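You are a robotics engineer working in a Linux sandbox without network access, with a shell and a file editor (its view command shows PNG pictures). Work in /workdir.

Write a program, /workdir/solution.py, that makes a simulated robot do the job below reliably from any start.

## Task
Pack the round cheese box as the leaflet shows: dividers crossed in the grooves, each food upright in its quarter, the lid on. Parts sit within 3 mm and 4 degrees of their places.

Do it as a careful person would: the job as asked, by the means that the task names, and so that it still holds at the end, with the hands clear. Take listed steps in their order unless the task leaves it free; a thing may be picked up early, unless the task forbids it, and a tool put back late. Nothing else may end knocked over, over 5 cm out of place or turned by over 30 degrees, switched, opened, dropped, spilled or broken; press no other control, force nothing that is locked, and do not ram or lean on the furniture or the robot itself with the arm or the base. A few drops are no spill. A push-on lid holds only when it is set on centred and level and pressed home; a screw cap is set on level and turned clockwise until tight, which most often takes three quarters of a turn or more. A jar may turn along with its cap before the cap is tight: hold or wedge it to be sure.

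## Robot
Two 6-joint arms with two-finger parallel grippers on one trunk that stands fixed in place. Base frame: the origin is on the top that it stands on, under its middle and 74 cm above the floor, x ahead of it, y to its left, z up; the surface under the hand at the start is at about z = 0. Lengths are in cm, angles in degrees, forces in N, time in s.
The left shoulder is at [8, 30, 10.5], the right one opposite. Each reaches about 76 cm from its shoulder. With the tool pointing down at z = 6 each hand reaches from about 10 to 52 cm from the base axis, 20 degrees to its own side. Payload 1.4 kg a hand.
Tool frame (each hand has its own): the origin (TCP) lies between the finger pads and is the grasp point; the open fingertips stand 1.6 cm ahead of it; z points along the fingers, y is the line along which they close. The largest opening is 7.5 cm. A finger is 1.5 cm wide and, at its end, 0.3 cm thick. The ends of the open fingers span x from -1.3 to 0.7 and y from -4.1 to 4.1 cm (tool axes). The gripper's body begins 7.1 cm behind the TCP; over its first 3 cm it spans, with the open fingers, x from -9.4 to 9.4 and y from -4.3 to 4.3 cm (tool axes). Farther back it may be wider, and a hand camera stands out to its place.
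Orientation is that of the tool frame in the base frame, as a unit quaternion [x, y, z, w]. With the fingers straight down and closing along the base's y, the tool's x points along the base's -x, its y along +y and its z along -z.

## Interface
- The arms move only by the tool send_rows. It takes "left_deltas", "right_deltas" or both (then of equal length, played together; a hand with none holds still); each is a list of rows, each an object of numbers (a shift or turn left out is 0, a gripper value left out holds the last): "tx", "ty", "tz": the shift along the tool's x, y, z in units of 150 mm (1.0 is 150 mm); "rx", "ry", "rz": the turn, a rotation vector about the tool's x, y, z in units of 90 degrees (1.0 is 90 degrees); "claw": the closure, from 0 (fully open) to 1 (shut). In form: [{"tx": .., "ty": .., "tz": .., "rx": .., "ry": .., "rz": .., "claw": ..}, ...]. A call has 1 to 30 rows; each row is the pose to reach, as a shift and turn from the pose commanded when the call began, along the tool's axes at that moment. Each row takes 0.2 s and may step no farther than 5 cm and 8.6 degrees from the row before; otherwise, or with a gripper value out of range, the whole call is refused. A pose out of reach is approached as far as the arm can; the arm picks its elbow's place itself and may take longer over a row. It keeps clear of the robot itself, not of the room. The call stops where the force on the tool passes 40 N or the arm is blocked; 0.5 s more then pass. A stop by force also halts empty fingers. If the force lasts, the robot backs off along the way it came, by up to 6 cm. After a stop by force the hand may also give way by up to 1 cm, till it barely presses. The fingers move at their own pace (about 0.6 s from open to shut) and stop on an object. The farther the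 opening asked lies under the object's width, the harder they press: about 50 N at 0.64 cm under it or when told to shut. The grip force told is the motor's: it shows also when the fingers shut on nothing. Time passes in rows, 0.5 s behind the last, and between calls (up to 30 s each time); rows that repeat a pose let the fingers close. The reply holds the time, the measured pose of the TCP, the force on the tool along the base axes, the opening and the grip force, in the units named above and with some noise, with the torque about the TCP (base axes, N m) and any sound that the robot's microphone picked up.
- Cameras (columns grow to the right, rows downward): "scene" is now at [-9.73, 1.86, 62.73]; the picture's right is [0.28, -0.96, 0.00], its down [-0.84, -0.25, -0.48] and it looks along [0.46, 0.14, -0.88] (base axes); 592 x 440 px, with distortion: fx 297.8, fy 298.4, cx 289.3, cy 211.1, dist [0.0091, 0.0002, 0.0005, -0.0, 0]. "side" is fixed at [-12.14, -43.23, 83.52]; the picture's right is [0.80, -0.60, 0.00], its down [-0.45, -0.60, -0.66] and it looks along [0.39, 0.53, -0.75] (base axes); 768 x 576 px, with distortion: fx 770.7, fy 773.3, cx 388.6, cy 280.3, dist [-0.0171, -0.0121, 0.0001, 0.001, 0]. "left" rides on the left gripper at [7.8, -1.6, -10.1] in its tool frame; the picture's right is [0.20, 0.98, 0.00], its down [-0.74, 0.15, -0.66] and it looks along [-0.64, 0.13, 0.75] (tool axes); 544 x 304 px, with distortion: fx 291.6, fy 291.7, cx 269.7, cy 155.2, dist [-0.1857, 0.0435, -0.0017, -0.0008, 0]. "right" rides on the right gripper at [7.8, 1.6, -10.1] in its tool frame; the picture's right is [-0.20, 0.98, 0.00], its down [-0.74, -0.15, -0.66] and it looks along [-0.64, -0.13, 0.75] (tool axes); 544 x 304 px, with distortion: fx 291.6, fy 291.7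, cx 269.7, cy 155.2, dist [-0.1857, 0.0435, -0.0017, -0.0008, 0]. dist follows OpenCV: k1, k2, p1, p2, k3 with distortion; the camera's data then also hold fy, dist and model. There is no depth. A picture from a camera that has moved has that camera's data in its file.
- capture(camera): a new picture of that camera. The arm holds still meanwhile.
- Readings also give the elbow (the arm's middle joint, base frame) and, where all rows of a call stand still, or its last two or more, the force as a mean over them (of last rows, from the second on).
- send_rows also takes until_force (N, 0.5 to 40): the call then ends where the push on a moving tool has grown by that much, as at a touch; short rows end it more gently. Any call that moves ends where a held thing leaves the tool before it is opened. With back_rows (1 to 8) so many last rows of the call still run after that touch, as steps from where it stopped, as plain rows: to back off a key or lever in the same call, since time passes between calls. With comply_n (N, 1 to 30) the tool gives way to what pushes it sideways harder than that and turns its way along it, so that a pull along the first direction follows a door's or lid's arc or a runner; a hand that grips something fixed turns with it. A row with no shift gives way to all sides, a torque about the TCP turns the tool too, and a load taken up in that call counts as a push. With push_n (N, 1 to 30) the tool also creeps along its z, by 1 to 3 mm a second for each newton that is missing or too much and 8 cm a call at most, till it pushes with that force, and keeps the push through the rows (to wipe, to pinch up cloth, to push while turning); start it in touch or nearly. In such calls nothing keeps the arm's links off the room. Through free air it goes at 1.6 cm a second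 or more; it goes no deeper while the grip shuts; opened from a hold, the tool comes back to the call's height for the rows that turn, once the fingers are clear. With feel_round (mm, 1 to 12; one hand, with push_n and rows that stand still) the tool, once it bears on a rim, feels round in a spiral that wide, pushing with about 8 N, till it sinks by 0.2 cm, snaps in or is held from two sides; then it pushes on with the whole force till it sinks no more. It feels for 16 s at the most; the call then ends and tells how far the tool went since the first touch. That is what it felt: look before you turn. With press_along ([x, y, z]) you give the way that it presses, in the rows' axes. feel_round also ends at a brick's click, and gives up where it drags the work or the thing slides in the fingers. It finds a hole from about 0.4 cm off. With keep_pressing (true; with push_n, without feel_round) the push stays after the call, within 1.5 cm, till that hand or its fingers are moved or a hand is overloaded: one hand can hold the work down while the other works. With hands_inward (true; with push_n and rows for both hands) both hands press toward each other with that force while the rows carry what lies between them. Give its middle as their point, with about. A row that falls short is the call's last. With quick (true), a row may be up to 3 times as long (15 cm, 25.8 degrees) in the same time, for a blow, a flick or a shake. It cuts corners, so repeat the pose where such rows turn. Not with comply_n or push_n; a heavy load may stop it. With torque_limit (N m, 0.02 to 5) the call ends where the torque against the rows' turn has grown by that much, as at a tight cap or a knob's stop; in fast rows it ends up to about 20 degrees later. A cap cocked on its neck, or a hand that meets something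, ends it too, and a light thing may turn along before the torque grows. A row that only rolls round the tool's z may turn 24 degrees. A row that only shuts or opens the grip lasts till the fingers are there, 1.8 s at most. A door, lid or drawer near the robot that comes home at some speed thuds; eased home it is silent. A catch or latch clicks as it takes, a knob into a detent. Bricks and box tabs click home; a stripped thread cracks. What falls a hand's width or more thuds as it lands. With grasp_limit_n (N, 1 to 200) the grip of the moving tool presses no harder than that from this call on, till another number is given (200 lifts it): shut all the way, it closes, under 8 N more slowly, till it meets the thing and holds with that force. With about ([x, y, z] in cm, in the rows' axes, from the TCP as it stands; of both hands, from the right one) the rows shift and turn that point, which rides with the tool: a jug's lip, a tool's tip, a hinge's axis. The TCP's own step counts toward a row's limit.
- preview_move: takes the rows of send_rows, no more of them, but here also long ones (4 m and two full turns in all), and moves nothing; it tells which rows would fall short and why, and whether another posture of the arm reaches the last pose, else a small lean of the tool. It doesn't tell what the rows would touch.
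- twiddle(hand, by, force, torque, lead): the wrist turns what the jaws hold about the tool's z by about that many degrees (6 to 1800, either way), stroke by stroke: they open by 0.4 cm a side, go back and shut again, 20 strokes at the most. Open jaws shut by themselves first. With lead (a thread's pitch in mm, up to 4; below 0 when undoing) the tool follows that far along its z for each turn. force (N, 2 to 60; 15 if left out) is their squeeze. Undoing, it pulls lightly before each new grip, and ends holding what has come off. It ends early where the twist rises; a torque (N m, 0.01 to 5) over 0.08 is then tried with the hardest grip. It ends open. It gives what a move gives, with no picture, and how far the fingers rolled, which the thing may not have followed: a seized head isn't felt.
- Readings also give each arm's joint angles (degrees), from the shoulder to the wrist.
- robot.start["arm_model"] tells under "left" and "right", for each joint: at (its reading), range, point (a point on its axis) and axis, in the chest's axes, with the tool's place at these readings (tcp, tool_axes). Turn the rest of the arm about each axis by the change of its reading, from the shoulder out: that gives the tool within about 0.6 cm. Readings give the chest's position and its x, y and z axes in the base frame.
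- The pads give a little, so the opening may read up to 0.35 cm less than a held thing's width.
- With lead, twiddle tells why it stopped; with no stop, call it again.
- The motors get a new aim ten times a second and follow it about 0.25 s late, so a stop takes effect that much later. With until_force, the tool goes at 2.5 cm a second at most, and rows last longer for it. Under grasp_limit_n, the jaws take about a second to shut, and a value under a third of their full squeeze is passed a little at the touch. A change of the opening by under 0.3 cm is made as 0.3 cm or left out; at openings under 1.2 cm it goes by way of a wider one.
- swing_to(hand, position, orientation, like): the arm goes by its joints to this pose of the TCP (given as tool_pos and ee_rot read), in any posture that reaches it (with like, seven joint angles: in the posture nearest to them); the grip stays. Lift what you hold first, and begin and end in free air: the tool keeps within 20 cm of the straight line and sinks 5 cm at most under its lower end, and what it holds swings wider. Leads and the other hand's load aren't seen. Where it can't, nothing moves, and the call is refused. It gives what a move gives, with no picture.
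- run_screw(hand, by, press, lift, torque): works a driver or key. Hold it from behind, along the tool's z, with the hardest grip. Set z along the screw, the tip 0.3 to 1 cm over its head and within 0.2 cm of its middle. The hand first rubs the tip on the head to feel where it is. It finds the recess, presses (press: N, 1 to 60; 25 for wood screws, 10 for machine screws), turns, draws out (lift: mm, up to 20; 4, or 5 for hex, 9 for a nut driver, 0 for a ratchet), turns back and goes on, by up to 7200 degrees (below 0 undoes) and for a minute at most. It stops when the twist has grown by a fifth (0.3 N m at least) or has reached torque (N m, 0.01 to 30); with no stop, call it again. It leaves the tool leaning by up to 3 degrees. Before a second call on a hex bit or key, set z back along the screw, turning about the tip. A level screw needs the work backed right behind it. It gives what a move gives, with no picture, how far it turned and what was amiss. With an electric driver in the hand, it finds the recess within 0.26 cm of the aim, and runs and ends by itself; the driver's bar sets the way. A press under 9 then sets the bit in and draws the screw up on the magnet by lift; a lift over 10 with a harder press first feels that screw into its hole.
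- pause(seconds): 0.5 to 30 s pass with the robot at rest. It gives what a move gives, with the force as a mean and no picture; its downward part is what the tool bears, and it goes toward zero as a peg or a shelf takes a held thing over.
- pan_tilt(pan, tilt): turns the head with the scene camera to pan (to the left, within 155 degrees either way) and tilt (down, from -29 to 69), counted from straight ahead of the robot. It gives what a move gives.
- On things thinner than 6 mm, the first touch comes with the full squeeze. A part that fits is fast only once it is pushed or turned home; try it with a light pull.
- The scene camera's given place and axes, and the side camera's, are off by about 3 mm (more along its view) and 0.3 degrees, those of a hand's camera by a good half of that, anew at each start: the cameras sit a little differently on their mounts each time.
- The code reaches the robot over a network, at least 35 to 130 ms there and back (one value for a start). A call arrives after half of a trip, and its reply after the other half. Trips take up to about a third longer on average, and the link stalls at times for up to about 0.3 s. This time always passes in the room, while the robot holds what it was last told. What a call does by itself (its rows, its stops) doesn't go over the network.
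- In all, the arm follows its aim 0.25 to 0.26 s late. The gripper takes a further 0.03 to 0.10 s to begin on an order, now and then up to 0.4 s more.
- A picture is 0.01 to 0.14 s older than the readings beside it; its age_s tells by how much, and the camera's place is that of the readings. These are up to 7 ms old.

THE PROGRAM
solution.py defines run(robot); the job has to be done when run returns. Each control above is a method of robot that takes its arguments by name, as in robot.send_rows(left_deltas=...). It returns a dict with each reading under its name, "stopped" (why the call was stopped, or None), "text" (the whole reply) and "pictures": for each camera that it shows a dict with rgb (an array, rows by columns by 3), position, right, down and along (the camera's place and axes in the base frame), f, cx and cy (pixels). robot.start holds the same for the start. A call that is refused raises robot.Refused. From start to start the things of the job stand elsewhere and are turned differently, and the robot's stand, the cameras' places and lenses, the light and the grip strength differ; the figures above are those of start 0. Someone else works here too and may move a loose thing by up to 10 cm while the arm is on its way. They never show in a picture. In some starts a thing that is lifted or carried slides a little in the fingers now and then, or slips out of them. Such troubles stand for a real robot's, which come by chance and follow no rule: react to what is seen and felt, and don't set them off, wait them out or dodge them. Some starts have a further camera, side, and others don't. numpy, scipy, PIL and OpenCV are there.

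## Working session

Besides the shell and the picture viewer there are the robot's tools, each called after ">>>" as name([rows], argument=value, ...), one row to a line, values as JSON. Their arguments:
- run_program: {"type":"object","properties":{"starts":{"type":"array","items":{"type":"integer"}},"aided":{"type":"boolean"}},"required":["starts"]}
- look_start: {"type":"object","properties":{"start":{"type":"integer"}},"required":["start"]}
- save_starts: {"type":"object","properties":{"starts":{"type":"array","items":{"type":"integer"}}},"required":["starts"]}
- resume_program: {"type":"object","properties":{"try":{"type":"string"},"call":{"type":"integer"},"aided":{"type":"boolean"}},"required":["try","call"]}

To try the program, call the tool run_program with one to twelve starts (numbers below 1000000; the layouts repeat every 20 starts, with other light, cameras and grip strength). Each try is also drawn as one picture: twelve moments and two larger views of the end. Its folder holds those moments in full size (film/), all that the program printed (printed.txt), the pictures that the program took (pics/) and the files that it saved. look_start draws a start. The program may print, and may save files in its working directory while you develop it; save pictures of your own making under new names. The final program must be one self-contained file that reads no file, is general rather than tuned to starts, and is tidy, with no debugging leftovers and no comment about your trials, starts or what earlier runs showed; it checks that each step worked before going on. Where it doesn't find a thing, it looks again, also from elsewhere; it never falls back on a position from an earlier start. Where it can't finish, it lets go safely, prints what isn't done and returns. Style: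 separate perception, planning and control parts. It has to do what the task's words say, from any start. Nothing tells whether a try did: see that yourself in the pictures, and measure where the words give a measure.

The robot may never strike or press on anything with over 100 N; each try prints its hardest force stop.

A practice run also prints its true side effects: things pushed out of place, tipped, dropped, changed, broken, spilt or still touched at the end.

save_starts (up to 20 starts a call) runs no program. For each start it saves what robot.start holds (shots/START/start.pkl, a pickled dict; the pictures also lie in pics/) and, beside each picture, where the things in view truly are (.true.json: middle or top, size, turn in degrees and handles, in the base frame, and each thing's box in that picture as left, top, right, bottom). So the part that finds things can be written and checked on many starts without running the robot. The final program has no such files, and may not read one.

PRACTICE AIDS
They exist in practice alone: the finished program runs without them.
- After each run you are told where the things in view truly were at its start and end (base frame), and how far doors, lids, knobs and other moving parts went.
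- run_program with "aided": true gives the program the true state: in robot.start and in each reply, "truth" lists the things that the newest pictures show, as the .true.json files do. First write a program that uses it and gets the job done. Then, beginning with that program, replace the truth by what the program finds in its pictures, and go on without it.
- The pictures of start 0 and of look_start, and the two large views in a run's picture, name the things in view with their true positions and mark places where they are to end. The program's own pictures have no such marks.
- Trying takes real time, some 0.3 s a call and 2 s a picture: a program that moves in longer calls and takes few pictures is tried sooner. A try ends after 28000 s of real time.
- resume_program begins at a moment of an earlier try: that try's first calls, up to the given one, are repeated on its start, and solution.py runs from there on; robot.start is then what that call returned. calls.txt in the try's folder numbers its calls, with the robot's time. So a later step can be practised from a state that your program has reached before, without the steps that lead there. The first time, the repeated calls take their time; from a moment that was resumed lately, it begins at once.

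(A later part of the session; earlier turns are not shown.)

```bash
cd /workdir; ls; diff -r src src_v63 && echo same; wc -l src/*.py solution.py solution_v63_final.py
```

```text
dev
pics
runs
shots
solution.py
solution_v63_final.py
src
src_v1
src_v2
src_v3
src_v4
src_v5
src_v6
src_v61
src_v62
src_v62b
src_v63
start0
same
   133 src/p0_geometry.py
   593 src/p1_models.py
   685 src/p2_perception.py
   284 src/p3_planning.py
   136 src/p4_control.py
   540 src/p5_job.py
  2493 solution.py
  2371 solution_v63_final.py
  7235 total
```

```bash
cd /workdir; grep -n "intrudes\|def check_room\|ATTEMPTS" -n src/*.py
```

```text
src/p2_perception.py:561:    def intrudes(self, view, food, point):
src/p5_job.py:9:ATTEMPTS = 14
src/p5_job.py:54:    def check_room(self, view, point):
src/p5_job.py:58:            if stands_loose and self.vision.intrudes(view, food, point):
src/p5_job.py:529:        for _ in range(ATTEMPTS):
```

```bash
cd /workdir; cp solution_v63_final.py solution.py; cat src/p5_job.py
```

```text
# ======================================================================================
# The job
# ======================================================================================

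GRIPPED = np.array([0.06, 0.3, 0.04, 1.5, 0.4, 1.5])     # how far the fingers move a part as they close
SET_DOWN = np.array([0.1, 0.1, 0.12, 1, 1, 0.5])         # and as they open
IN_GROOVES = np.array([0.07, 0.04, 0.1, 0.3, 0.3, 0.3])  # how far a divider may be off its seat when let go
DROP = 0.2  # from which a food is let go, so that the floor doesn't hinder its placing
ATTEMPTS = 14


class Job:
    def __init__(self, robot):
        self.belief = Belief(robot.start, {hand: Linkage(robot.start, hand) for hand in HANDS})
        self.vision, self.planner = Vision(robot, self.belief), Planner(self.belief)
        self.arms = {hand: Arm(robot, self.belief, self.planner, hand) for hand in HANDS}
        self.box, self.leaflet, self.parts = Box(), Leaflet(), leaflet_steps()
        self.dividers, self.foods, self.lid = self.parts[:2], self.parts[2:-1], self.parts[-1]
        self.calibrated = set()  # hands that have had a good look at the box
        self.doubtful = set()    # parts that were lost and have been found again only from afar
        self.origins = {}        # where each part was last picked up

    # ---- looking

    def leeway(self, thing):
        """How far the thing may have shifted unnoticed."""
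        if self.belief.carrier[thing] in HANDS:
            return SLIPPED
        return WEDGED if self.belief.carrier[thing] is self.box and thing not in self.foods else NUDGED

    def read(self, view, *subjects, doubt=1.0):
        """Update all that the picture shows; tells for each subject whether it was seen."""
        belief, seen = self.belief, {}
        others = [thing for thing in belief.things()
                  if thing not in (*subjects, self.leaflet, *self.doubtful) and belief.carrier[thing] not in HANDS]
        for thing in sorted([*others, *subjects], key=lambda thing: thing is not self.box):
            seen[thing] = self.vision.observe(view, thing, self.leeway(thing) * doubt * (thing in subjects))
            if seen[thing] is False and thing in subjects:
                seen[thing] = self.vision.observe(view, thing, 3 * self.leeway(thing)) or False
        return [seen[thing] for thing in subjects]

    def look(self, camera, *subjects, **options):
        return self.read(self.vision.capture(camera), *subjects, **options)

    def expect(self, camera, *subjects, **options):
        """Take a picture, which must not deny any of the subjects."""
        view = self.vision.capture(camera)
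        for thing, seen in zip(subjects, self.read(view, *subjects, **options)):
            if seen is False and self.belief.carrier[thing] not in HANDS:
                self.belief.forget(thing)
                raise Setback(f"the {thing.name} is not where it was expected")
        return view

    def check_room(self, view, point):
        """Make sure that no food has been moved to where the fingers are going."""
        for food in self.foods:
            stands_loose = self.belief.carrier[food] is None and food not in self.doubtful
            if stands_loose and self.vision.intrudes(view, food, point):
                self.belief.forget(food)
                raise Setback(f"the {food.name} has been moved")

    def face(self, hand, target, distance, turn=0, pitch=25):
        """Bring an empty hand's camera to bear on the target; False if that can't be done."""
        viewpoint = None if self.belief.load(hand) else self.planner.viewpoint(hand, target, distance, turn, pitch)
        if viewpoint is not None:
            with suppress(NoRoute):
                self.arms[hand].travel(viewpoint, opening=MAX_OPENING)
                return True
        return False

    def rest(self, hand):
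        arm, target = self.arms[hand], self.planner.rest_pose(hand)
        if np.linalg.norm(arm.pose[:3, 3] - target[:3, 3]) > 4:
            arm.travel(target)

    def vantages(self):
        """Pictures of the table: from the head, then from the hands as they go over it."""
        for hand in HANDS:
            self.rest(hand)
        yield self.vision.overview()
        for hand, bearings in (("left", (60, 20, -20, -55)), ("right", (15, 45))):
            for bearing in bearings:
                if self.face(hand, self.belief.linkages[hand].base + 30 * level(bearing), 32):
                    yield self.vision.capture(hand)
                    yield self.vision.capture("scene")
            self.rest(hand)

    def missing(self):
        return [thing for thing in (self.box, self.leaflet, *self.parts)
                if thing in self.belief.lost or thing not in self.belief.carrier]

    def find(self, view, thing):
        """Look for a missing thing where it last rested, and then everywhere."""
        belief, vision = self.belief, self.vision
        seen_before, dropped = thing in belief.carrier, thing in belief.dropped
        if seen_before and not dropped and vision.observe(view, thing, self.leeway(thing)):
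            belief.lost.discard(thing)
        elif seen_before and thing in self.parts:
            T = vision.locate([view], thing, vision.spots(thing))
            if T is not None and vision.adopt(view, thing, T):
                self.doubtful.add(thing)
        elif vision.discover(view, thing, vision.spots(thing)) and thing is self.box:
            self.box.grooves_known = False
            self.calibrated.clear()

    def survey(self):
        """Search for the missing things, and check that the loose ones are where they were."""
        belief = self.belief
        unchecked = [thing for thing in belief.things() if belief.carrier[thing] is None]
        for view in self.vantages():
            for thing in self.missing():
                self.find(view, thing)
            while unchecked:
                thing = unchecked.pop()
                if self.vision.observe(view, thing) is False:
                    belief.forget(thing)
                    self.find(view, thing)
            if not self.missing():
                return
        raise Setback("not to be seen: " + ", ".join(thing.name for thing in self.missing()))

    def calibrate(self, hand):
        """Let the hand look at the box from a few sides, which tells the errors of its readings."""
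        self.rest(other_hand(hand))
        aligned, doubt = False, 0 if self.calibrated else 45
        for turn, pitch, distance in ((0, 22, 27), (40, 15, 23), (-40, 25, 24)):
            if self.face(hand, self.belief.middle(self.box), distance, turn, pitch):
                aligned = aligned or self.vision.find_grooves(self.vision.capture(hand), self.box, doubt)
                self.expect(hand, self.box)
        if not aligned:
            raise Setback("the grooves of the box are not to be seen")
        self.calibrated.add(hand)

    def examine(self, part):
        """Tell from several sides how a part has come to rest, and check that from one more."""
        belief, vision = self.belief, self.vision
        middle = belief.middle(part)
        hand = self.planner.nearest_hand(middle)
        self.rest(other_hand(hand))
        views = []
        for camera, turn in (("scene", None), (hand, -70), (hand, 70), (hand, 35), (hand, -25)):
            if camera == "scene" or self.face(hand, middle, 26, turn, 15 - abs(turn) / 7):
                views.append(vision.capture(camera))
                self.read(views[-1])
        T = vision.locate(views, part, vision.spots(part, middle, 6))
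        vision.tried.setdefault(part, []).append((middle, 0.25 if T is None else 0.05))
        if T is not None and vision.adopt(views[-1], part, T):
            if part in self.dividers:
                vision.find_notch(views, part)
            self.face(hand, belief.middle(part), 16 + part.radius, 20, 25)
            if self.look(hand, part)[0]:
                self.doubtful.discard(part)
                if part in self.dividers:
                    vision.lay_flat(part)
                return
        belief.forget(part)
        raise Setback(f"the {part.name} is not where it seemed to be")

    def inspect(self):
        """Look at the foods in the box from several sides."""
        hand = self.planner.nearest_hand(self.belief.middle(self.box))
        foods = unseen = [food for food in self.foods if self.is_in_box(food)]
        self.rest(other_hand(hand))
        for turn in (70, 0, -70):
            if self.face(hand, self.belief.middle(self.box) + Z, 21, turn, 5):
                box_seen, *seen = self.look(hand, self.box, *foods)
                if box_seen is False:
                    raise Setback("the box is not where it was expected")
                unseen = [food for food, sight in zip(foods, seen) if food in unseen and not sight]
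        for food in unseen:
            self.belief.forget(food)
        if unseen:
            raise Setback("not in its quarter: " + ", ".join(food.name for food in unseen))

    def confirm(self, hand, part):
        """Look from a corner of the cross whether a divider or the lid is home."""
        T = self.belief.place(self.box)
        corner = heading(T[:, 0]) + 45 - heading(T[:3, 3] - self.belief.linkages[hand].base)
        self.face(hand, T[:3, 3], 28, wrap(corner, 90))
        self.expect(hand, self.box, part)
        if not self.fits(part):
            raise Setback(f"the {part.name} is not home")

    def seat(self, part):
        return self.belief.place(self.box) @ part.seat

    def misfit(self, part):
        """How far the part is from its seat: sideways, in height and in degrees."""
        T = invert(part.seat) @ self.belief.relative(part, self.box)
        turn = abs(wrap(heading(T[:, 0]), part.symmetry)) if part.symmetry else 0
        lean = np.degrees(np.arctan2(np.hypot(*T[:2, 2] * part.lean), T[2, 2]))
        return np.array([np.hypot(*T[:2, 3]), T[2, 3], np.hypot(lean, turn)])

    def fits(self, part, allowance=1.0):
        return (self.misfit(part) < allowance * np.array(part.tolerance)).all()

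    def is_in_box(self, part):
        return part in self.belief.things() and self.belief.carrier[part] is self.box

    def is_packed(self, part, allowance=1.0):
        return self.is_in_box(part) and self.fits(part, allowance)

    # ---- taking and releasing a part

    def transfer(self, part, carrier, sigma):
        self.belief.hand_over(part, carrier, sigma)
        self.belief.dropped.discard(part)
        self.belief.lost_at.pop(part, None)
        self.vision.tried.pop(part, None)
        self.box.filled = {divider.yaw for divider in self.dividers if self.is_in_box(divider)}

    def take(self, part, grasp, back, far):
        """Close in on the part from this far in the direction back, looking on the way, and grip it."""
        belief, arm, hand = self.belief, self.arms[grasp.hand], grasp.hand
        belief.hand_over(part, belief.carrier[part], turn=grasp.turn)

        def target(distance=0.0):
            return pose(p=distance * back) @ belief.place(part) @ grasp.grip

        def shortfall():
            return dot(arm.pose[:3, 3] - target()[:3, 3], back)

        width, squeeze, sway = grasp.kind.width, grasp.kind.squeeze, grasp.kind.sway
        near = ((apply(belief.place(part), part.hull()) - apply(target(), TIP[None])) @ back).max() + 0.9
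        arm.travel(target(far), opening=MAX_OPENING)
        self.check_room(self.expect(hand, part), target()[:3, 3])
        opening = self.planner.opening(hand, target(), part, width)
        arm.slide(target(near), opening=opening)
        self.expect(hand, part, doubt=0.2)
        arm.settle(target(near), (opening - width) / 8)
        arm.slide(target(), 0.8)
        if shortfall() < 0.9:
            arm.settle(target(), grasp.kind.tolerance)
        if shortfall() > 0.6 or not arm.close(width, squeeze):
            arm.open(opening)
            if belief.carrier[part] not in HANDS:
                belief.forget(part)
            raise Setback(f"the fingers did not get hold of the {part.name}")
        self.transfer(part, hand, GRIPPED + (0, 0, 0, sway, 0, 0))
        slid = twist(untwist(belief.relative(part, hand) @ grasp.grip) * (1, 0, 1, 0, 1, 0))
        belief.constrain(part, hand, slid, [FREE, 0.02, FREE, sway, FREE, 0.25], grasp.grip)

    def shove(self, divider):
        """Push a lying divider along by one end, so that the fingers may get round it."""
        touch = self.planner.shove(divider)
        if touch is not None:
            arm, frame = self.arms[touch.hand], self.belief.place(divider) @ touch.turn
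            T = frame @ touch.grip
            self.rest(other_hand(touch.hand))
            arm.travel(raised(T, self.planner.free_height()), opening=touch.kind.width + divider.play[0])
            arm.slide(raised(T, 1))
            arm.settle(raised(T, 1), 0.15)
            arm.slide(T, 0.5)
            arm.slide(pose(p=-(SHOVE + 0.5) * frame[:3, 0]) @ T, 0.6)
            self.lift(touch.hand)

    def pick(self, part):
        """Grip the part where it rests, if possible in a way that also does for its seat."""
        belief, planner = self.belief, self.planner
        if part in self.doubtful:
            self.examine(part)
        self.origins[part] = origin = belief.place(part)
        belief.racks = belief.racks or [Rack(belief.place(divider)) for divider in self.dividers]
        grasp = planner.grasp(part, origin, self.seat(part)) or planner.rescue(part, self.seat(part))
        if grasp is None:
            self.doubtful.add(part)
            if part in self.dividers:
                self.shove(part)
            raise Setback(f"no hand could get at the {part.name}")
        self.rest(other_hand(grasp.hand))
        T = origin @ grasp.turn @ grasp.grip
        back = unit(Z - T[2, 1] * T[:3, 1])
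        self.take(part, grasp, back, (planner.free_height() + 0.5 - apply(T, TIP[None])[0, 2]) / back[2])

    def lift(self, hand):
        """Rise until the hand and its load are above the things."""
        arm, load = self.arms[hand], self.belief.load(hand)
        low = apply(arm.pose, finger_edges(arm.opening))[:, 2].min()
        if load:
            low = min(low, lowest(load, self.belief.place(load)) - SAG)
        arm.rise(self.planner.free_height() - low)

    def check_hold(self, part, *also):
        """Make sure that the part is still held, and see how it sits in the fingers."""
        hand = self.belief.carrier[part]
        if not self.arms[hand].holds():
            raise Setback(f"the {part.name} slipped out")
        self.expect(hand, *also, part)

    def is_held_well(self, part):
        return apply(self.belief.relative(self.belief.carrier[part], part), TIP[None])[0, 2] < part.height - 0.6

    def holder(self, part):
        return self.arms[self.belief.carrier[part]]

    def tool_over(self, part, goal, height=0.0):
        """The tool pose that brings the held part to this height over the goal."""
        return raised(goal @ self.belief.relative(self.belief.carrier[part], part), height)

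    def carry(self, part, goal, *also):
        height = self.planner.free_height(laden=True) - lowest(part, goal)
        self.holder(part).travel(self.tool_over(part, goal, height))
        self.check_hold(part, *also)

    def let_go(self, part, carrier):
        arm = self.holder(part)
        opening = self.planner.opening(arm.hand, arm.pose, part, arm.span)
        self.transfer(part, carrier, SET_DOWN)
        arm.open(opening)
        self.lift(arm.hand)

    def stand(self, part, carrier, floor):
        """Release the part, which comes to stand upright on a floor of this height."""
        self.let_go(part, carrier)
        T = self.belief.relative(part, carrier)
        upright = pose(about(Z, heading(T[:, 0])), (*T[:2, 3], floor))
        self.belief.constrain(part, carrier, upright, [FREE, FREE, 0.02, 0.15, 0.15, FREE])

    def set_aside(self, part, place):
        arm, goal = self.holder(part), place @ self.planner.turn_for(part, place)
        self.carry(part, goal)
        arm.slide(self.tool_over(part, goal, DROP), 0.8)
        arm.settle(self.tool_over(part, goal, DROP), 0.15)
        self.stand(part, None, place[2, 3])

    def pass_on(self, part):
        """Hand the part to the other hand, in the air."""
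        giver = self.holder(part)
        offer, grasp = self.planner.meeting(part, self.seat(part))
        giver.travel(offer)
        self.check_hold(part)
        self.belief.unsettle(part, GRIPPED)
        self.take(part, grasp, -(self.belief.place(part) @ grasp.turn @ grasp.grip)[:3, 2], STAND_OFF)
        giver.back_off()

    # ---- seating a part

    def place_food(self, food, turn):
        arm = self.holder(food)

        def target(height):
            return self.tool_over(food, self.seat(food) @ turn, height)

        self.carry(food, self.seat(food) @ turn, self.box)
        arm.slide(target(Box.height - 0.2))
        arm.settle(target(Box.height - 0.2), 0.15)
        self.check_hold(food, self.box)
        arm.slide(target(0.6), 1.0)
        self.look(arm.hand, self.box)
        arm.settle(target(DROP), 0.06)
        self.stand(food, self.box, Box.floor)
        self.look(arm.hand, self.box, food)

    def line_up(self, part, turn, witness="scene"):
        """Hold a divider or the lid exactly over its seat, just short of entering."""
        arm = self.holder(part)

        def target():
            return self.tool_over(part, self.seat(part) @ turn, part.entry - part.seat[2, 3] + 0.5)

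        arm.slide(target())
        self.check_hold(part, self.box)
        self.look(witness, self.box, part)
        arm.settle(target(), 0.07)
        if arm.miss(target()) > 0.35:
            raise Setback(f"the {part.name} could not be lined up")

    def witness(self, divider):
        """A camera that sees the held divider from the side, as that of the holding hand does not."""
        belief, hand = self.belief, other_hand(self.belief.carrier[divider])
        middle, normal = belief.middle(divider), belief.place(divider)[:3, 1]
        if abs(unit(belief.head[:3, 3] - middle) @ normal) > 0.35 and self.look("scene", divider)[0]:
            return "scene"
        broadside = wrap(heading(normal) - heading(middle - belief.linkages[hand].base), 180)
        return hand if self.face(hand, middle - 3 * Z, 28, broadside, 35) else "scene"

    def enter(self, divider, turn, witness):
        """Lower the divider until its corners are in the grooves; False if it catches."""
        entry = divider.entry - Box.floor
        self.belief.unsettle(divider, SLIPPED)
        self.look(witness, self.box, divider)
        self.line_up(divider, turn, witness)
        self.holder(divider).slide(self.tool_over(divider, self.seat(divider) @ turn, entry - 1), 0.5)
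        self.check_hold(divider, self.box)
        self.look(witness, self.box, divider)
        _, height, angle = self.misfit(divider)
        return height < entry - 0.5 and angle < 2.5

    def place_divider(self, divider, turn):
        arm = self.holder(divider)
        self.carry(divider, self.seat(divider) @ turn, self.box)
        self.expect("scene", self.box)
        witness = self.witness(divider)
        for force in (5, 8, 12):
            if self.enter(divider, turn, witness):
                arm.push(self.tool_over(divider, self.seat(divider) @ turn), force)
                self.look(arm.hand, self.box, divider)
            if self.misfit(divider)[1] < divider.height / 4:
                self.let_go(divider, self.box)
                self.belief.put(divider, divider.seat, IN_GROOVES, self.box)
                self.rest(other_hand(arm.hand))
                self.confirm(arm.hand, divider)
                self.belief.put(divider, divider.seat, IN_GROOVES, self.box)
                return
            self.lift(arm.hand)
        raise Setback(f"the {divider.name} did not go into its grooves")

    def lid_is_on(self):
        return (self.misfit(self.lid) < (self.lid.tolerance[0], 0.6, 3)).all()

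    def place_lid(self, lid, turn):
        self.carry(lid, self.seat(lid) @ turn, self.box)
        self.expect("scene", self.box)
        for force in (20, 25, 30):
            self.line_up(lid, turn)
            self.press_lid(self.tool_over(lid, self.seat(lid) @ turn), force)
            if self.lid_is_on():
                self.leave_lid()
                return
        raise Setback("the lid did not go on")

    def press_lid(self, home, force):
        arm = self.holder(self.lid)
        arm.push(home, force)
        self.look(arm.hand, self.lid)

    def leave_lid(self):
        hand = self.belief.carrier[self.lid]
        self.let_go(self.lid, self.box)
        self.confirm(hand, self.lid)

    def pack(self, part):
        """Bring the part to its seat; where one grip won't do, by way of a tray or of the other hand."""
        belief, planner = self.belief, self.planner
        place = self.place_food if part in self.foods else self.place_lid if part is self.lid else self.place_divider
        for _ in range(4):
            if belief.carrier[part] not in HANDS:
                self.pick(part)
            if part is self.lid and self.lid_is_on():
                self.press_lid(raised(self.holder(part).pose, -self.misfit(part)[1]), 32)
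                return self.leave_lid()
            self.lift(belief.carrier[part])
            self.rest(other_hand(belief.carrier[part]))
            self.check_hold(part)
            if part in self.dividers:
                self.look("scene", part)
            turn = planner.turn_for(part, self.seat(part))
            if turn is not None and (self.is_held_well(part) or not part.stands):
                return place(part, turn)
            spot = None
            if part.stands:
                spot = planner.relay(part, self.seat(part), self.origins[part], self.vision.bare_spots(part))
            if spot is None:
                self.pass_on(part)
            else:
                self.set_aside(part, spot)
        raise Setback(f"the {part.name} can't be brought to its place")

    def pack_food(self, food):
        """Pack the food, and once more if it is then seen to be off its place."""
        for allowance in (0.6, 0.8, 1.0):
            self.pack(food)
            self.inspect()
            if self.fits(food, allowance):
                return
        raise Setback(f"the {food.name} is off its place")

    # ---- the whole job

    def next_part(self):
        """The part in hand, or else the first that isn't packed; None when all are."""
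        held = [part for part in self.parts if self.belief.carrier[part] in HANDS]
        return next(iter(held or [part for part in self.parts if not self.is_packed(part)]), None)

    def withdraw(self):
        """Take both hands away from whatever they were doing, and note what they have lost."""
        belief = self.belief
        for hand, arm in self.arms.items():
            if belief.load(hand) and not arm.holds():
                belief.forget(belief.load(hand))
        for hand, arm in self.arms.items():
            if not belief.load(hand) and np.linalg.norm(belief.relative(hand, other_hand(hand))[:3, 3]) < STAND_OFF + 1:
                arm.back_off()
            if not (belief.load(hand) is self.lid and self.lid_is_on()):
                with suppress(Setback):
                    self.lift(hand)

    def work(self):
        """Do whatever is still to be done."""
        self.withdraw()
        if self.missing() or not any(self.belief.load(hand) for hand in HANDS):
            self.survey()
        for hand in reversed(HANDS):
            if hand not in self.calibrated and not self.belief.load(hand):
                self.calibrate(hand)
        while part := self.next_part():
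            if part in self.foods:
                self.pack_food(part)
            else:
                self.pack(part)
            self.planner.variety = 0
        for hand in HANDS:
            self.rest(hand)
        self.expect("scene", self.lid)

    def give_up(self):
        """Put back whatever is held, lowering it until it touches, and tell what is left undone."""
        undone = [part.name for part in self.parts if not self.is_packed(part, 1.2)]
        print("Not done:", ", ".join(undone) or "the last check")
        for hand, arm in self.arms.items():
            load = self.belief.load(hand)
            if load:
                with suppress(Setback):
                    self.lift(hand)
                    self.carry(load, self.origins[load])
                with suppress(Setback):
                    arm.push(raised(arm.pose, TRAY_FLOOR - lowest(load, self.belief.place(load))), 3)
                with suppress(Setback):
                    self.let_go(load, None)
            with suppress(Setback):
                self.lift(hand)
                self.rest(hand)

    def run(self):
        with suppress(Setback):
            for arm in self.arms.values():
                yaw = tool_angles(arm.pose)[0]
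                arm.slide(tool_pose(arm.pose[:3, 3] - 14 * level(yaw) + 2 * Z, yaw, 10), 3)
        for _ in range(ATTEMPTS):
            try:
                self.work()
                return
            except (Setback, np.linalg.LinAlgError) as setback:
                print(f"Setback: {setback}")
                self.planner.variety += 0.3
        self.give_up()


def run(robot):
    Job(robot).run()
```

```bash
cd /workdir; sed -n 380,685p src/p2_perception.py
```

```text
    def hand_over(self, thing, carrier, sigma=np.zeros(6), turn=np.eye(4)):
        """The thing moves with the carrier from now on; its frame is turned and then trusted to sigma."""
        anchor, J = self.linearise(lambda x: self.relative(thing, carrier, x) @ turn)
        change = np.eye(len(self.mean))
        change[self.slots[thing]] = J
        self.cov = change @ self.cov @ change.T
        self.carrier[thing], self.anchor[thing], self.mean[self.slots[thing]] = carrier, anchor, 0
        self.unsettle(thing, sigma)

    def linearise(self, function):
        T = function(self.mean + np.vstack([0 * self.mean, 1e-4 * np.eye(len(self.mean))]))
        return T[0], untwist(invert(T[0]) @ T[1:]).T / 1e-4

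    def fuse(self, function, measured, information, pull=np.zeros(6), noise=np.zeros((6, 6))):
        """Take in a measurement of the pose function(x), given in information form."""
        before = self.mean
        for _ in range(3):
            T, J = self.linearise(lambda x: invert(measured) @ function(x))
            error = untwist(T) + J @ (before - self.mean)
            gain = self.cov @ J.T @ np.linalg.inv(np.eye(6) + information @ (J @ self.cov @ J.T + noise))
            self.mean = before + gain @ (pull - information @ error)
        self.cov = self.cov - gain @ information @ J @ self.cov
        self.cov = (self.cov + self.cov.T) / 2

    def constrain(self, thing, to, measured, sigma, frame=np.eye(4)):
        """Take in that a frame on the thing has this pose relative to a carrier; sigma may be infinite."""
        self.fuse(lambda x: self.relative(thing, to, x) @ frame, measured, np.diag(np.array(sigma, float) ** -2))


class Vision:
    """Takes pictures and feeds what they show into the belief."""

    def __init__(self, robot, belief):
        self.robot, self.belief = robot, belief
        self.random = np.random.default_rng(0)
        self.bare = np.zeros((0, 3))
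        self.tried = {}  # for each lost part, the points at which it seemed to be, and how much each now counts against

    def capture(self, camera):
        return self.view(camera, self.robot.capture(camera=camera)["pictures"][camera])

    def overview(self):
        """A picture from the head, from which the trays are mapped."""
        view = self.capture("scene")
        self.belief.trays, self.bare = find_trays(view)
        return view

    def spots(self, thing, near=np.zeros(3), within=np.inf):
        """Where the thing may rest: on the table and its trays or, after a fall, on top of the box."""
        x, y = grid(np.arange(4, 60, 0.6), np.arange(-42, 72, 0.6))
        spots = np.c_[x, y, 0 * x + TRAY_FLOOR / 2][np.hypot(x - near[0], y - near[1]) < within]
        for box in self.belief.carrier:
            if isinstance(box, Box) and thing in self.belief.dropped:
                over = np.linalg.norm(spots - self.belief.place(box)[:3, 3], axis=1) < box.radius
                spots = np.vstack([spots, spots[over] + box.rib_top * Z])
        return spots

    def bare_spots(self, part):
        """Spots on the trays with room for the part to stand."""
        return self.bare[self.bare[:, 2] > part.radius + 0.8] * (1, 1, 0) + TRAY_FLOOR * Z

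    def view(self, camera, picture):
        belief, view = self.belief, View(camera, picture)
        if camera in HANDS:
            belief.note_reading(camera, view.read_pose @ invert(belief.linkages[camera].mount))
        else:
            belief.head = view.read_pose
        view.pose = belief.camera(camera)
        world = invert(view.pose)
        for hand in HANDS:
            T = world @ belief.tool(hand)
            for finger in finger_corners(FINGER[:, 0], belief.opening[hand]):
                for sections in zip(finger, finger[1:]):
                    view.hide(T, np.vstack(sections), 5 if hand == camera else 3)
            view.hide(T, PALM)
            centres, radii = belief.linkages[hand].balls(belief.tool(hand))
            shown = radii > (4 if hand == camera else 1)
            for centre, radius in zip(apply(world, centres)[shown], radii[shown]):
                view.hide(pose(p=centre), spokes(12) * radius * 0.9, 1)
        return view

    def unblocked(self, view, thing, T):
        """A test for points of the thing at the true pose T: does no other thing hide them?"""
        belief, eye = self.belief, view.pose[:3, 3]
        others = [(other, invert(belief.place(other))) for other in belief.things()
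                  if other is not thing and not isinstance(other, Leaflet)]

        def test(points):
            clear = np.ones(len(points), bool)
            for other, frame in others:
                start, middle = apply(frame @ T, points), other.height / 2 * Z
                sight, reach = apply(frame, eye[None]) - start, np.hypot(other.radius, other.height / 2)
                nearest = dot(middle - start, unit(sight))[:, None]
                close = np.linalg.norm(start + nearest * unit(sight) - middle, axis=1) < reach
                steps = np.clip(nearest + np.arange(-reach, reach, 0.3), 0.5, np.linalg.norm(sight, axis=1)[:, None])
                rays = start[close, None] + steps[close, :, None] * unit(sight)[close, None]
                clear[close] &= other.distance(rays).min(1) > 0.08
            return clear
        return test

    def noise(self, view, thing, T):
        """Covariance of a fit's error from small faults in the model and the lens, and from a grip's squash."""
        eye = invert(T)[:3, 3]
        distance = np.linalg.norm(eye)
        bias = 0.01 + 0.15 * distance / view.focal[0] + 0.03 * (self.belief.carrier[thing] in HANDS)
        noise = np.diag([1.5 * bias] * 3 + [np.degrees(bias / thing.radius)] * 3) ** 2
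        noise[:3, :3] += np.outer(eye, eye) * (bias / thing.radius) ** 2
        return noise

    def search(self, view, thing, doubt=np.zeros(6)):
        belief = self.belief
        expected, J = belief.linearise(belief.seen_by(view.camera, thing))
        spread = J @ belief.cov @ J.T + self.noise(view, thing, expected) + belief.spread(thing, doubt)
        return Search(view, thing, expected, spread, self.unblocked(view, thing, belief.place(thing)))

    def observe(self, view, thing, doubt=np.zeros(6)):
        """Update the belief from the picture. True: seen; False: not there; None: out of view.

        doubt is how far the thing may have shifted unnoticed; it counts only if the picture says so.
        """
        belief, search = self.belief, self.search(view, thing, doubt)
        if belief.carrier[thing] in HANDS:
            fit = search.run(self.random, 0)
        else:
            in_passing = not doubt.any() and search.blur > 5
            fit = search.run(self.random, 0.75 if in_passing else min(0.3, search.blur / 40))
        if fit is None:
            return None
        off = untwist(invert(search.expected) @ fit.pose)

        def surprise(spread):
            return off @ np.linalg.solve(np.eye(6) + fit.information @ spread, fit.information @ off)

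        if not is_sound(fit) or surprise(search.spread) > 40:
            return False
        if surprise(search.spread - belief.spread(thing, doubt)) > surprise(search.spread) + 10:
            belief.unsettle(thing, doubt)
        belief.fuse(belief.seen_by(view.camera, thing), fit.pose, fit.information, fit.pull,
                    self.noise(view, thing, fit.pose))
        view.pose = belief.camera(view.camera)
        return True

    def ground(self, thing, T):
        """The height of what the thing at the pose T rests on, and how well that is known."""
        inset = max((tray.inset(thing.middle(T)[None])[0] for tray in self.belief.trays), default=0)
        if inset < -1 or not isinstance(thing, Part):
            return 0, 0.02
        return (TRAY_FLOOR, 0.03) if inset > 1 else (TRAY_FLOOR / 2, TRAY_FLOOR / 2)

    def assume(self, thing, T):
        """Believe that the thing stands level on the ground, at about the pose T."""
        belief, (z, z_sigma) = self.belief, self.ground(thing, T)
        yaw, yaw_sigma = heading(T[:, 0]), 4 if thing.symmetry else 0.01
        if isinstance(thing, Box):
            yaw = heading(belief.place(thing)[:, 0]) if thing in belief.carrier else -90
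        belief.put(thing, pose(about(Z, yaw), (*T[:2, 3], z)), [0.6, 0.6, z_sigma, 0.1, 0.1, yaw_sigma])

    def is_plausible(self, view, thing):
        """It stands clear of the other things and, if it is a divider, shows its notch on the right edge."""
        if isinstance(thing, Divider) and self.notch_sign(view, thing) < 0.04:
            return False
        return self.belief.distance(self.belief.middle(thing)[None], [thing])[0] > 0.3 * thing.height

    def discover(self, view, thing, spots):
        """Look for the thing standing on any of the spots where no known thing does; False if it isn't there."""
        belief, options = self.belief, []
        count = 12 if isinstance(thing, Divider) else 5
        for T in scan(self.without_twins(view, thing), thing, thing.postures()[0], spots, count):
            with belief.supposing():
                self.assume(thing, T)
                fit = self.search(view, thing).run(self.random)
                if is_sound(fit):
                    self.assume(thing, view.pose @ fit.pose)
                    if self.is_plausible(view, thing):
                        options.append(fit)
        if options:
            self.assume(thing, view.pose @ max(options, key=fit_merit).pose)
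            self.observe(view, thing, NUDGED / 10)
        return bool(options)

    def intrudes(self, view, food, point):
        """Whether the picture shows the food standing near the point instead of at its own place."""
        before = self.belief.middle(food)
        with self.belief.supposing():
            return (not self.observe(view, food) and self.discover(view, food, self.spots(food, point, 9))
                    and np.linalg.norm(self.belief.middle(food) - before) > 1)

    def agreement(self, views, part, T, moves, blur):
        """How well the pictures, and the room that there is, agree with the part being at T after each of the moves."""
        scores = []
        for view in views:
            seen_at, unblocked = invert(view.pose) @ T, self.unblocked(view, part, T)
            edges, patches = view.looks(part, seen_at)
            edges, span = thinned(edges, 50), np.clip(blur * view.focal[0] / np.linalg.norm(seen_at[:3, 3]), 1.5, 8)
            match, seen = colour_match(view, seen_at @ moves, patches)
            scores.append(edge_score(view, seen_at @ moves, edges, span, unblocked(edges[:, :3]))
                          + np.minimum(mean_seen(match, seen & unblocked(patches[:, :3])), 0.65))
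        hull = apply(T @ moves, part.hull())
        z, z_sigma = self.ground(part, T)
        room = np.minimum(self.belief.distance(hull, [part]), hull[..., 2] - z + z_sigma).min(-1)
        return np.mean(scores, 0) + 0.5 * np.minimum(room + 0.1, 0)

    def odds(self, part, T):
        """What speaks for poses besides the pictures. A part that has toppled points away from where it was."""
        middle, axis = part.middle(T), T[..., :3, 2]
        way = (middle - self.belief.lost_at[part]) * (1, 1, 0)
        at_rest = np.abs(wrap(np.degrees(np.arccos(np.clip(axis[..., 2], -1, 1))), 90)) < 5
        errors = sum(weight * (np.linalg.norm(spot - middle, axis=-1) < 3) for spot, weight in self.tried.get(part, ()))
        return 0.03 * (at_rest + dot(unit(way) + Z, axis)) - 0.008 * np.linalg.norm(way, axis=-1) - errors

    def without_twins(self, view, thing):
        """The view, with the known things of this kind masked."""
        view = copy(view)
        view.free = view.free.copy()
        for other in self.belief.things():
            if type(other) is type(thing) and other is not thing:
                view.hide(invert(view.pose) @ self.belief.place(other), other.hull(), 1)
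        return view

    def adopt(self, view, part, T):
        """Believe that the part is at about T, if the picture bears that out."""
        def try_out():
            if isinstance(part, Food) and tilt_of(T) < 6 and T[2, 3] < 1:
                self.assume(part, T)
            else:
                self.belief.put(part, T, 0.3 * part.wobble())
            return self.observe(view, part, NUDGED / 10)

        with self.belief.supposing():
            seen = try_out()
        return seen and try_out()

    def sharpen(self, views, part, poses, rounds):
        """Improve the poses by sampling round them; each round is a step in cm, and how many to keep, best first."""
        middle = pose(p=part.height / 2 * Z)
        for step, kept in rounds:
            options = []
            for T in poses:
                draws = np.vstack([np.zeros(6), self.random.standard_normal((250 if step else 0, 6))])
                moves = middle @ twist(step * draws * part.wobble()) @ invert(middle)
                scores = self.agreement(views, part, T, moves, step / 2 or 0.6) + self.odds(part, T @ moves)
                options.append((scores.max(), T @ moves[scores.argmax()]))
            poses = [T for _, T in sorted(options, key=lambda option: -option[0])[:kept]]
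        return poses

    def locate(self, views, part, spots):
        """The pose of a part that may lie or lean in any way near the spots; None if nothing there is like it."""
        views = [self.without_twins(view, part) for view in views]
        poses = [T @ posture.pose for view in views for posture in part.postures()
                 for T in scan(view, part, posture, spots, max(2, 6 // len(views)))]
        if not poses:
            return None
        poses = self.sharpen(views, part, poses, ((0.0, 16), (1.0, 12), (0.7, 8), (0.5, 6), (0.35, 4), (0.22, 3)))
        poses += part.lookalikes(poses[0])
        best, = self.sharpen(views, part, poses, ((0.3, 16), (0.2, 8), (0.14, 3), (0.08, 1)))
        return best if self.agreement(views, part, best, np.eye(4), 0.04) > 1.1 else None

    def notch_sign(self, view, divider):
        """Positive if the picture shows a gap in that half of the divider where its notch should be."""
        T = invert(view.pose) @ self.belief.place(divider)
        x, z = np.meshgrid(np.r_[-1.4, 1.4, np.arange(-0.4, 0.5, 0.1)], (0.6, 1.1, 1.6, 2.8, 3.3, 3.8))
        pixels = view.project(T, np.stack([x, 0 * x, z], -1))
        tone = view.sample(view.tone, pixels)
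        gap = np.linalg.norm(tone[:, 2:] - tone[:, :2].mean(1, keepdims=True), axis=-1)
        squareness = abs(unit(invert(T)[:3, 3])[1]) * view.shows(pixels).all()
        return (gap[3:].mean(0).max() - gap[:3].mean(0).max()) * squareness * (1 if divider.notch_up else -1)

    def find_notch(self, views, divider):
        """Turn a divider's frame end over end, if its notch is on the other edge."""
        if sum(self.notch_sign(view, divider) for view in views) < 0:
            self.belief.hand_over(divider, None, turn=pose(about(Y, 180), divider.height * Z))

    def lay_flat(self, divider):
        """A divider that seems to lie nearly flat on the ground does so."""
        T = self.belief.place(divider)
        z, z_sigma = self.ground(divider, T)
        if apply(T, divider.hull())[:, 2].max() < z + divider.width + 0.5:
            face = pose(about(Z, heading(T[:, 0])) @ about(X, 90 * np.sign(T[2, 1])), T[:3, 3])
            face[2, 3] = z + divider.width / 2
            self.belief.constrain(divider, None, face, [FREE, z_sigma, FREE, 0.2, FREE, 0.1])

    def find_grooves(self, view, box, doubt):
        """Take in how the box is turned, which is known to doubt degrees; False if the picture doesn't tell.

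        Every angle is tried, since a fit from a roughly known camera may take a rib for its neighbour.
        """
        belief, box.grooves_known = self.belief, False
        if not self.observe(view, box, NUDGED):
            return False
        T = invert(view.pose) @ belief.place(box)
        options = []
        for yaw in np.arange(-45, 45, 0.5):
            turned = T @ pose(about(Z, yaw))
            edges = box.groove_edges(invert(turned)[:3, 3])
            pixels, normal = view.normals(turned, edges)
            step = view.sample(view.tone, pixels + 1.5 * normal) - view.sample(view.tone, pixels - 1.5 * normal)
            options.append(((np.clip(edge_strength(step, edges[:, 9:]), -0.3, 0.3) * view.shows(pixels)).sum(), yaw))
        support, yaw = max(options)
        if support > np.median(options, 0)[0] + 4:
            belief.unsettle(box, np.r_[0, 0, 0, 0, 0, doubt])
            belief.fuse(belief.seen_by(view.camera, box), T @ pose(about(Z, yaw)), np.diag([0, 0, 0, 0, 0, 1.0]))
            belief.hand_over(box, None)
            box.grooves_known = True
        return box.grooves_known
```

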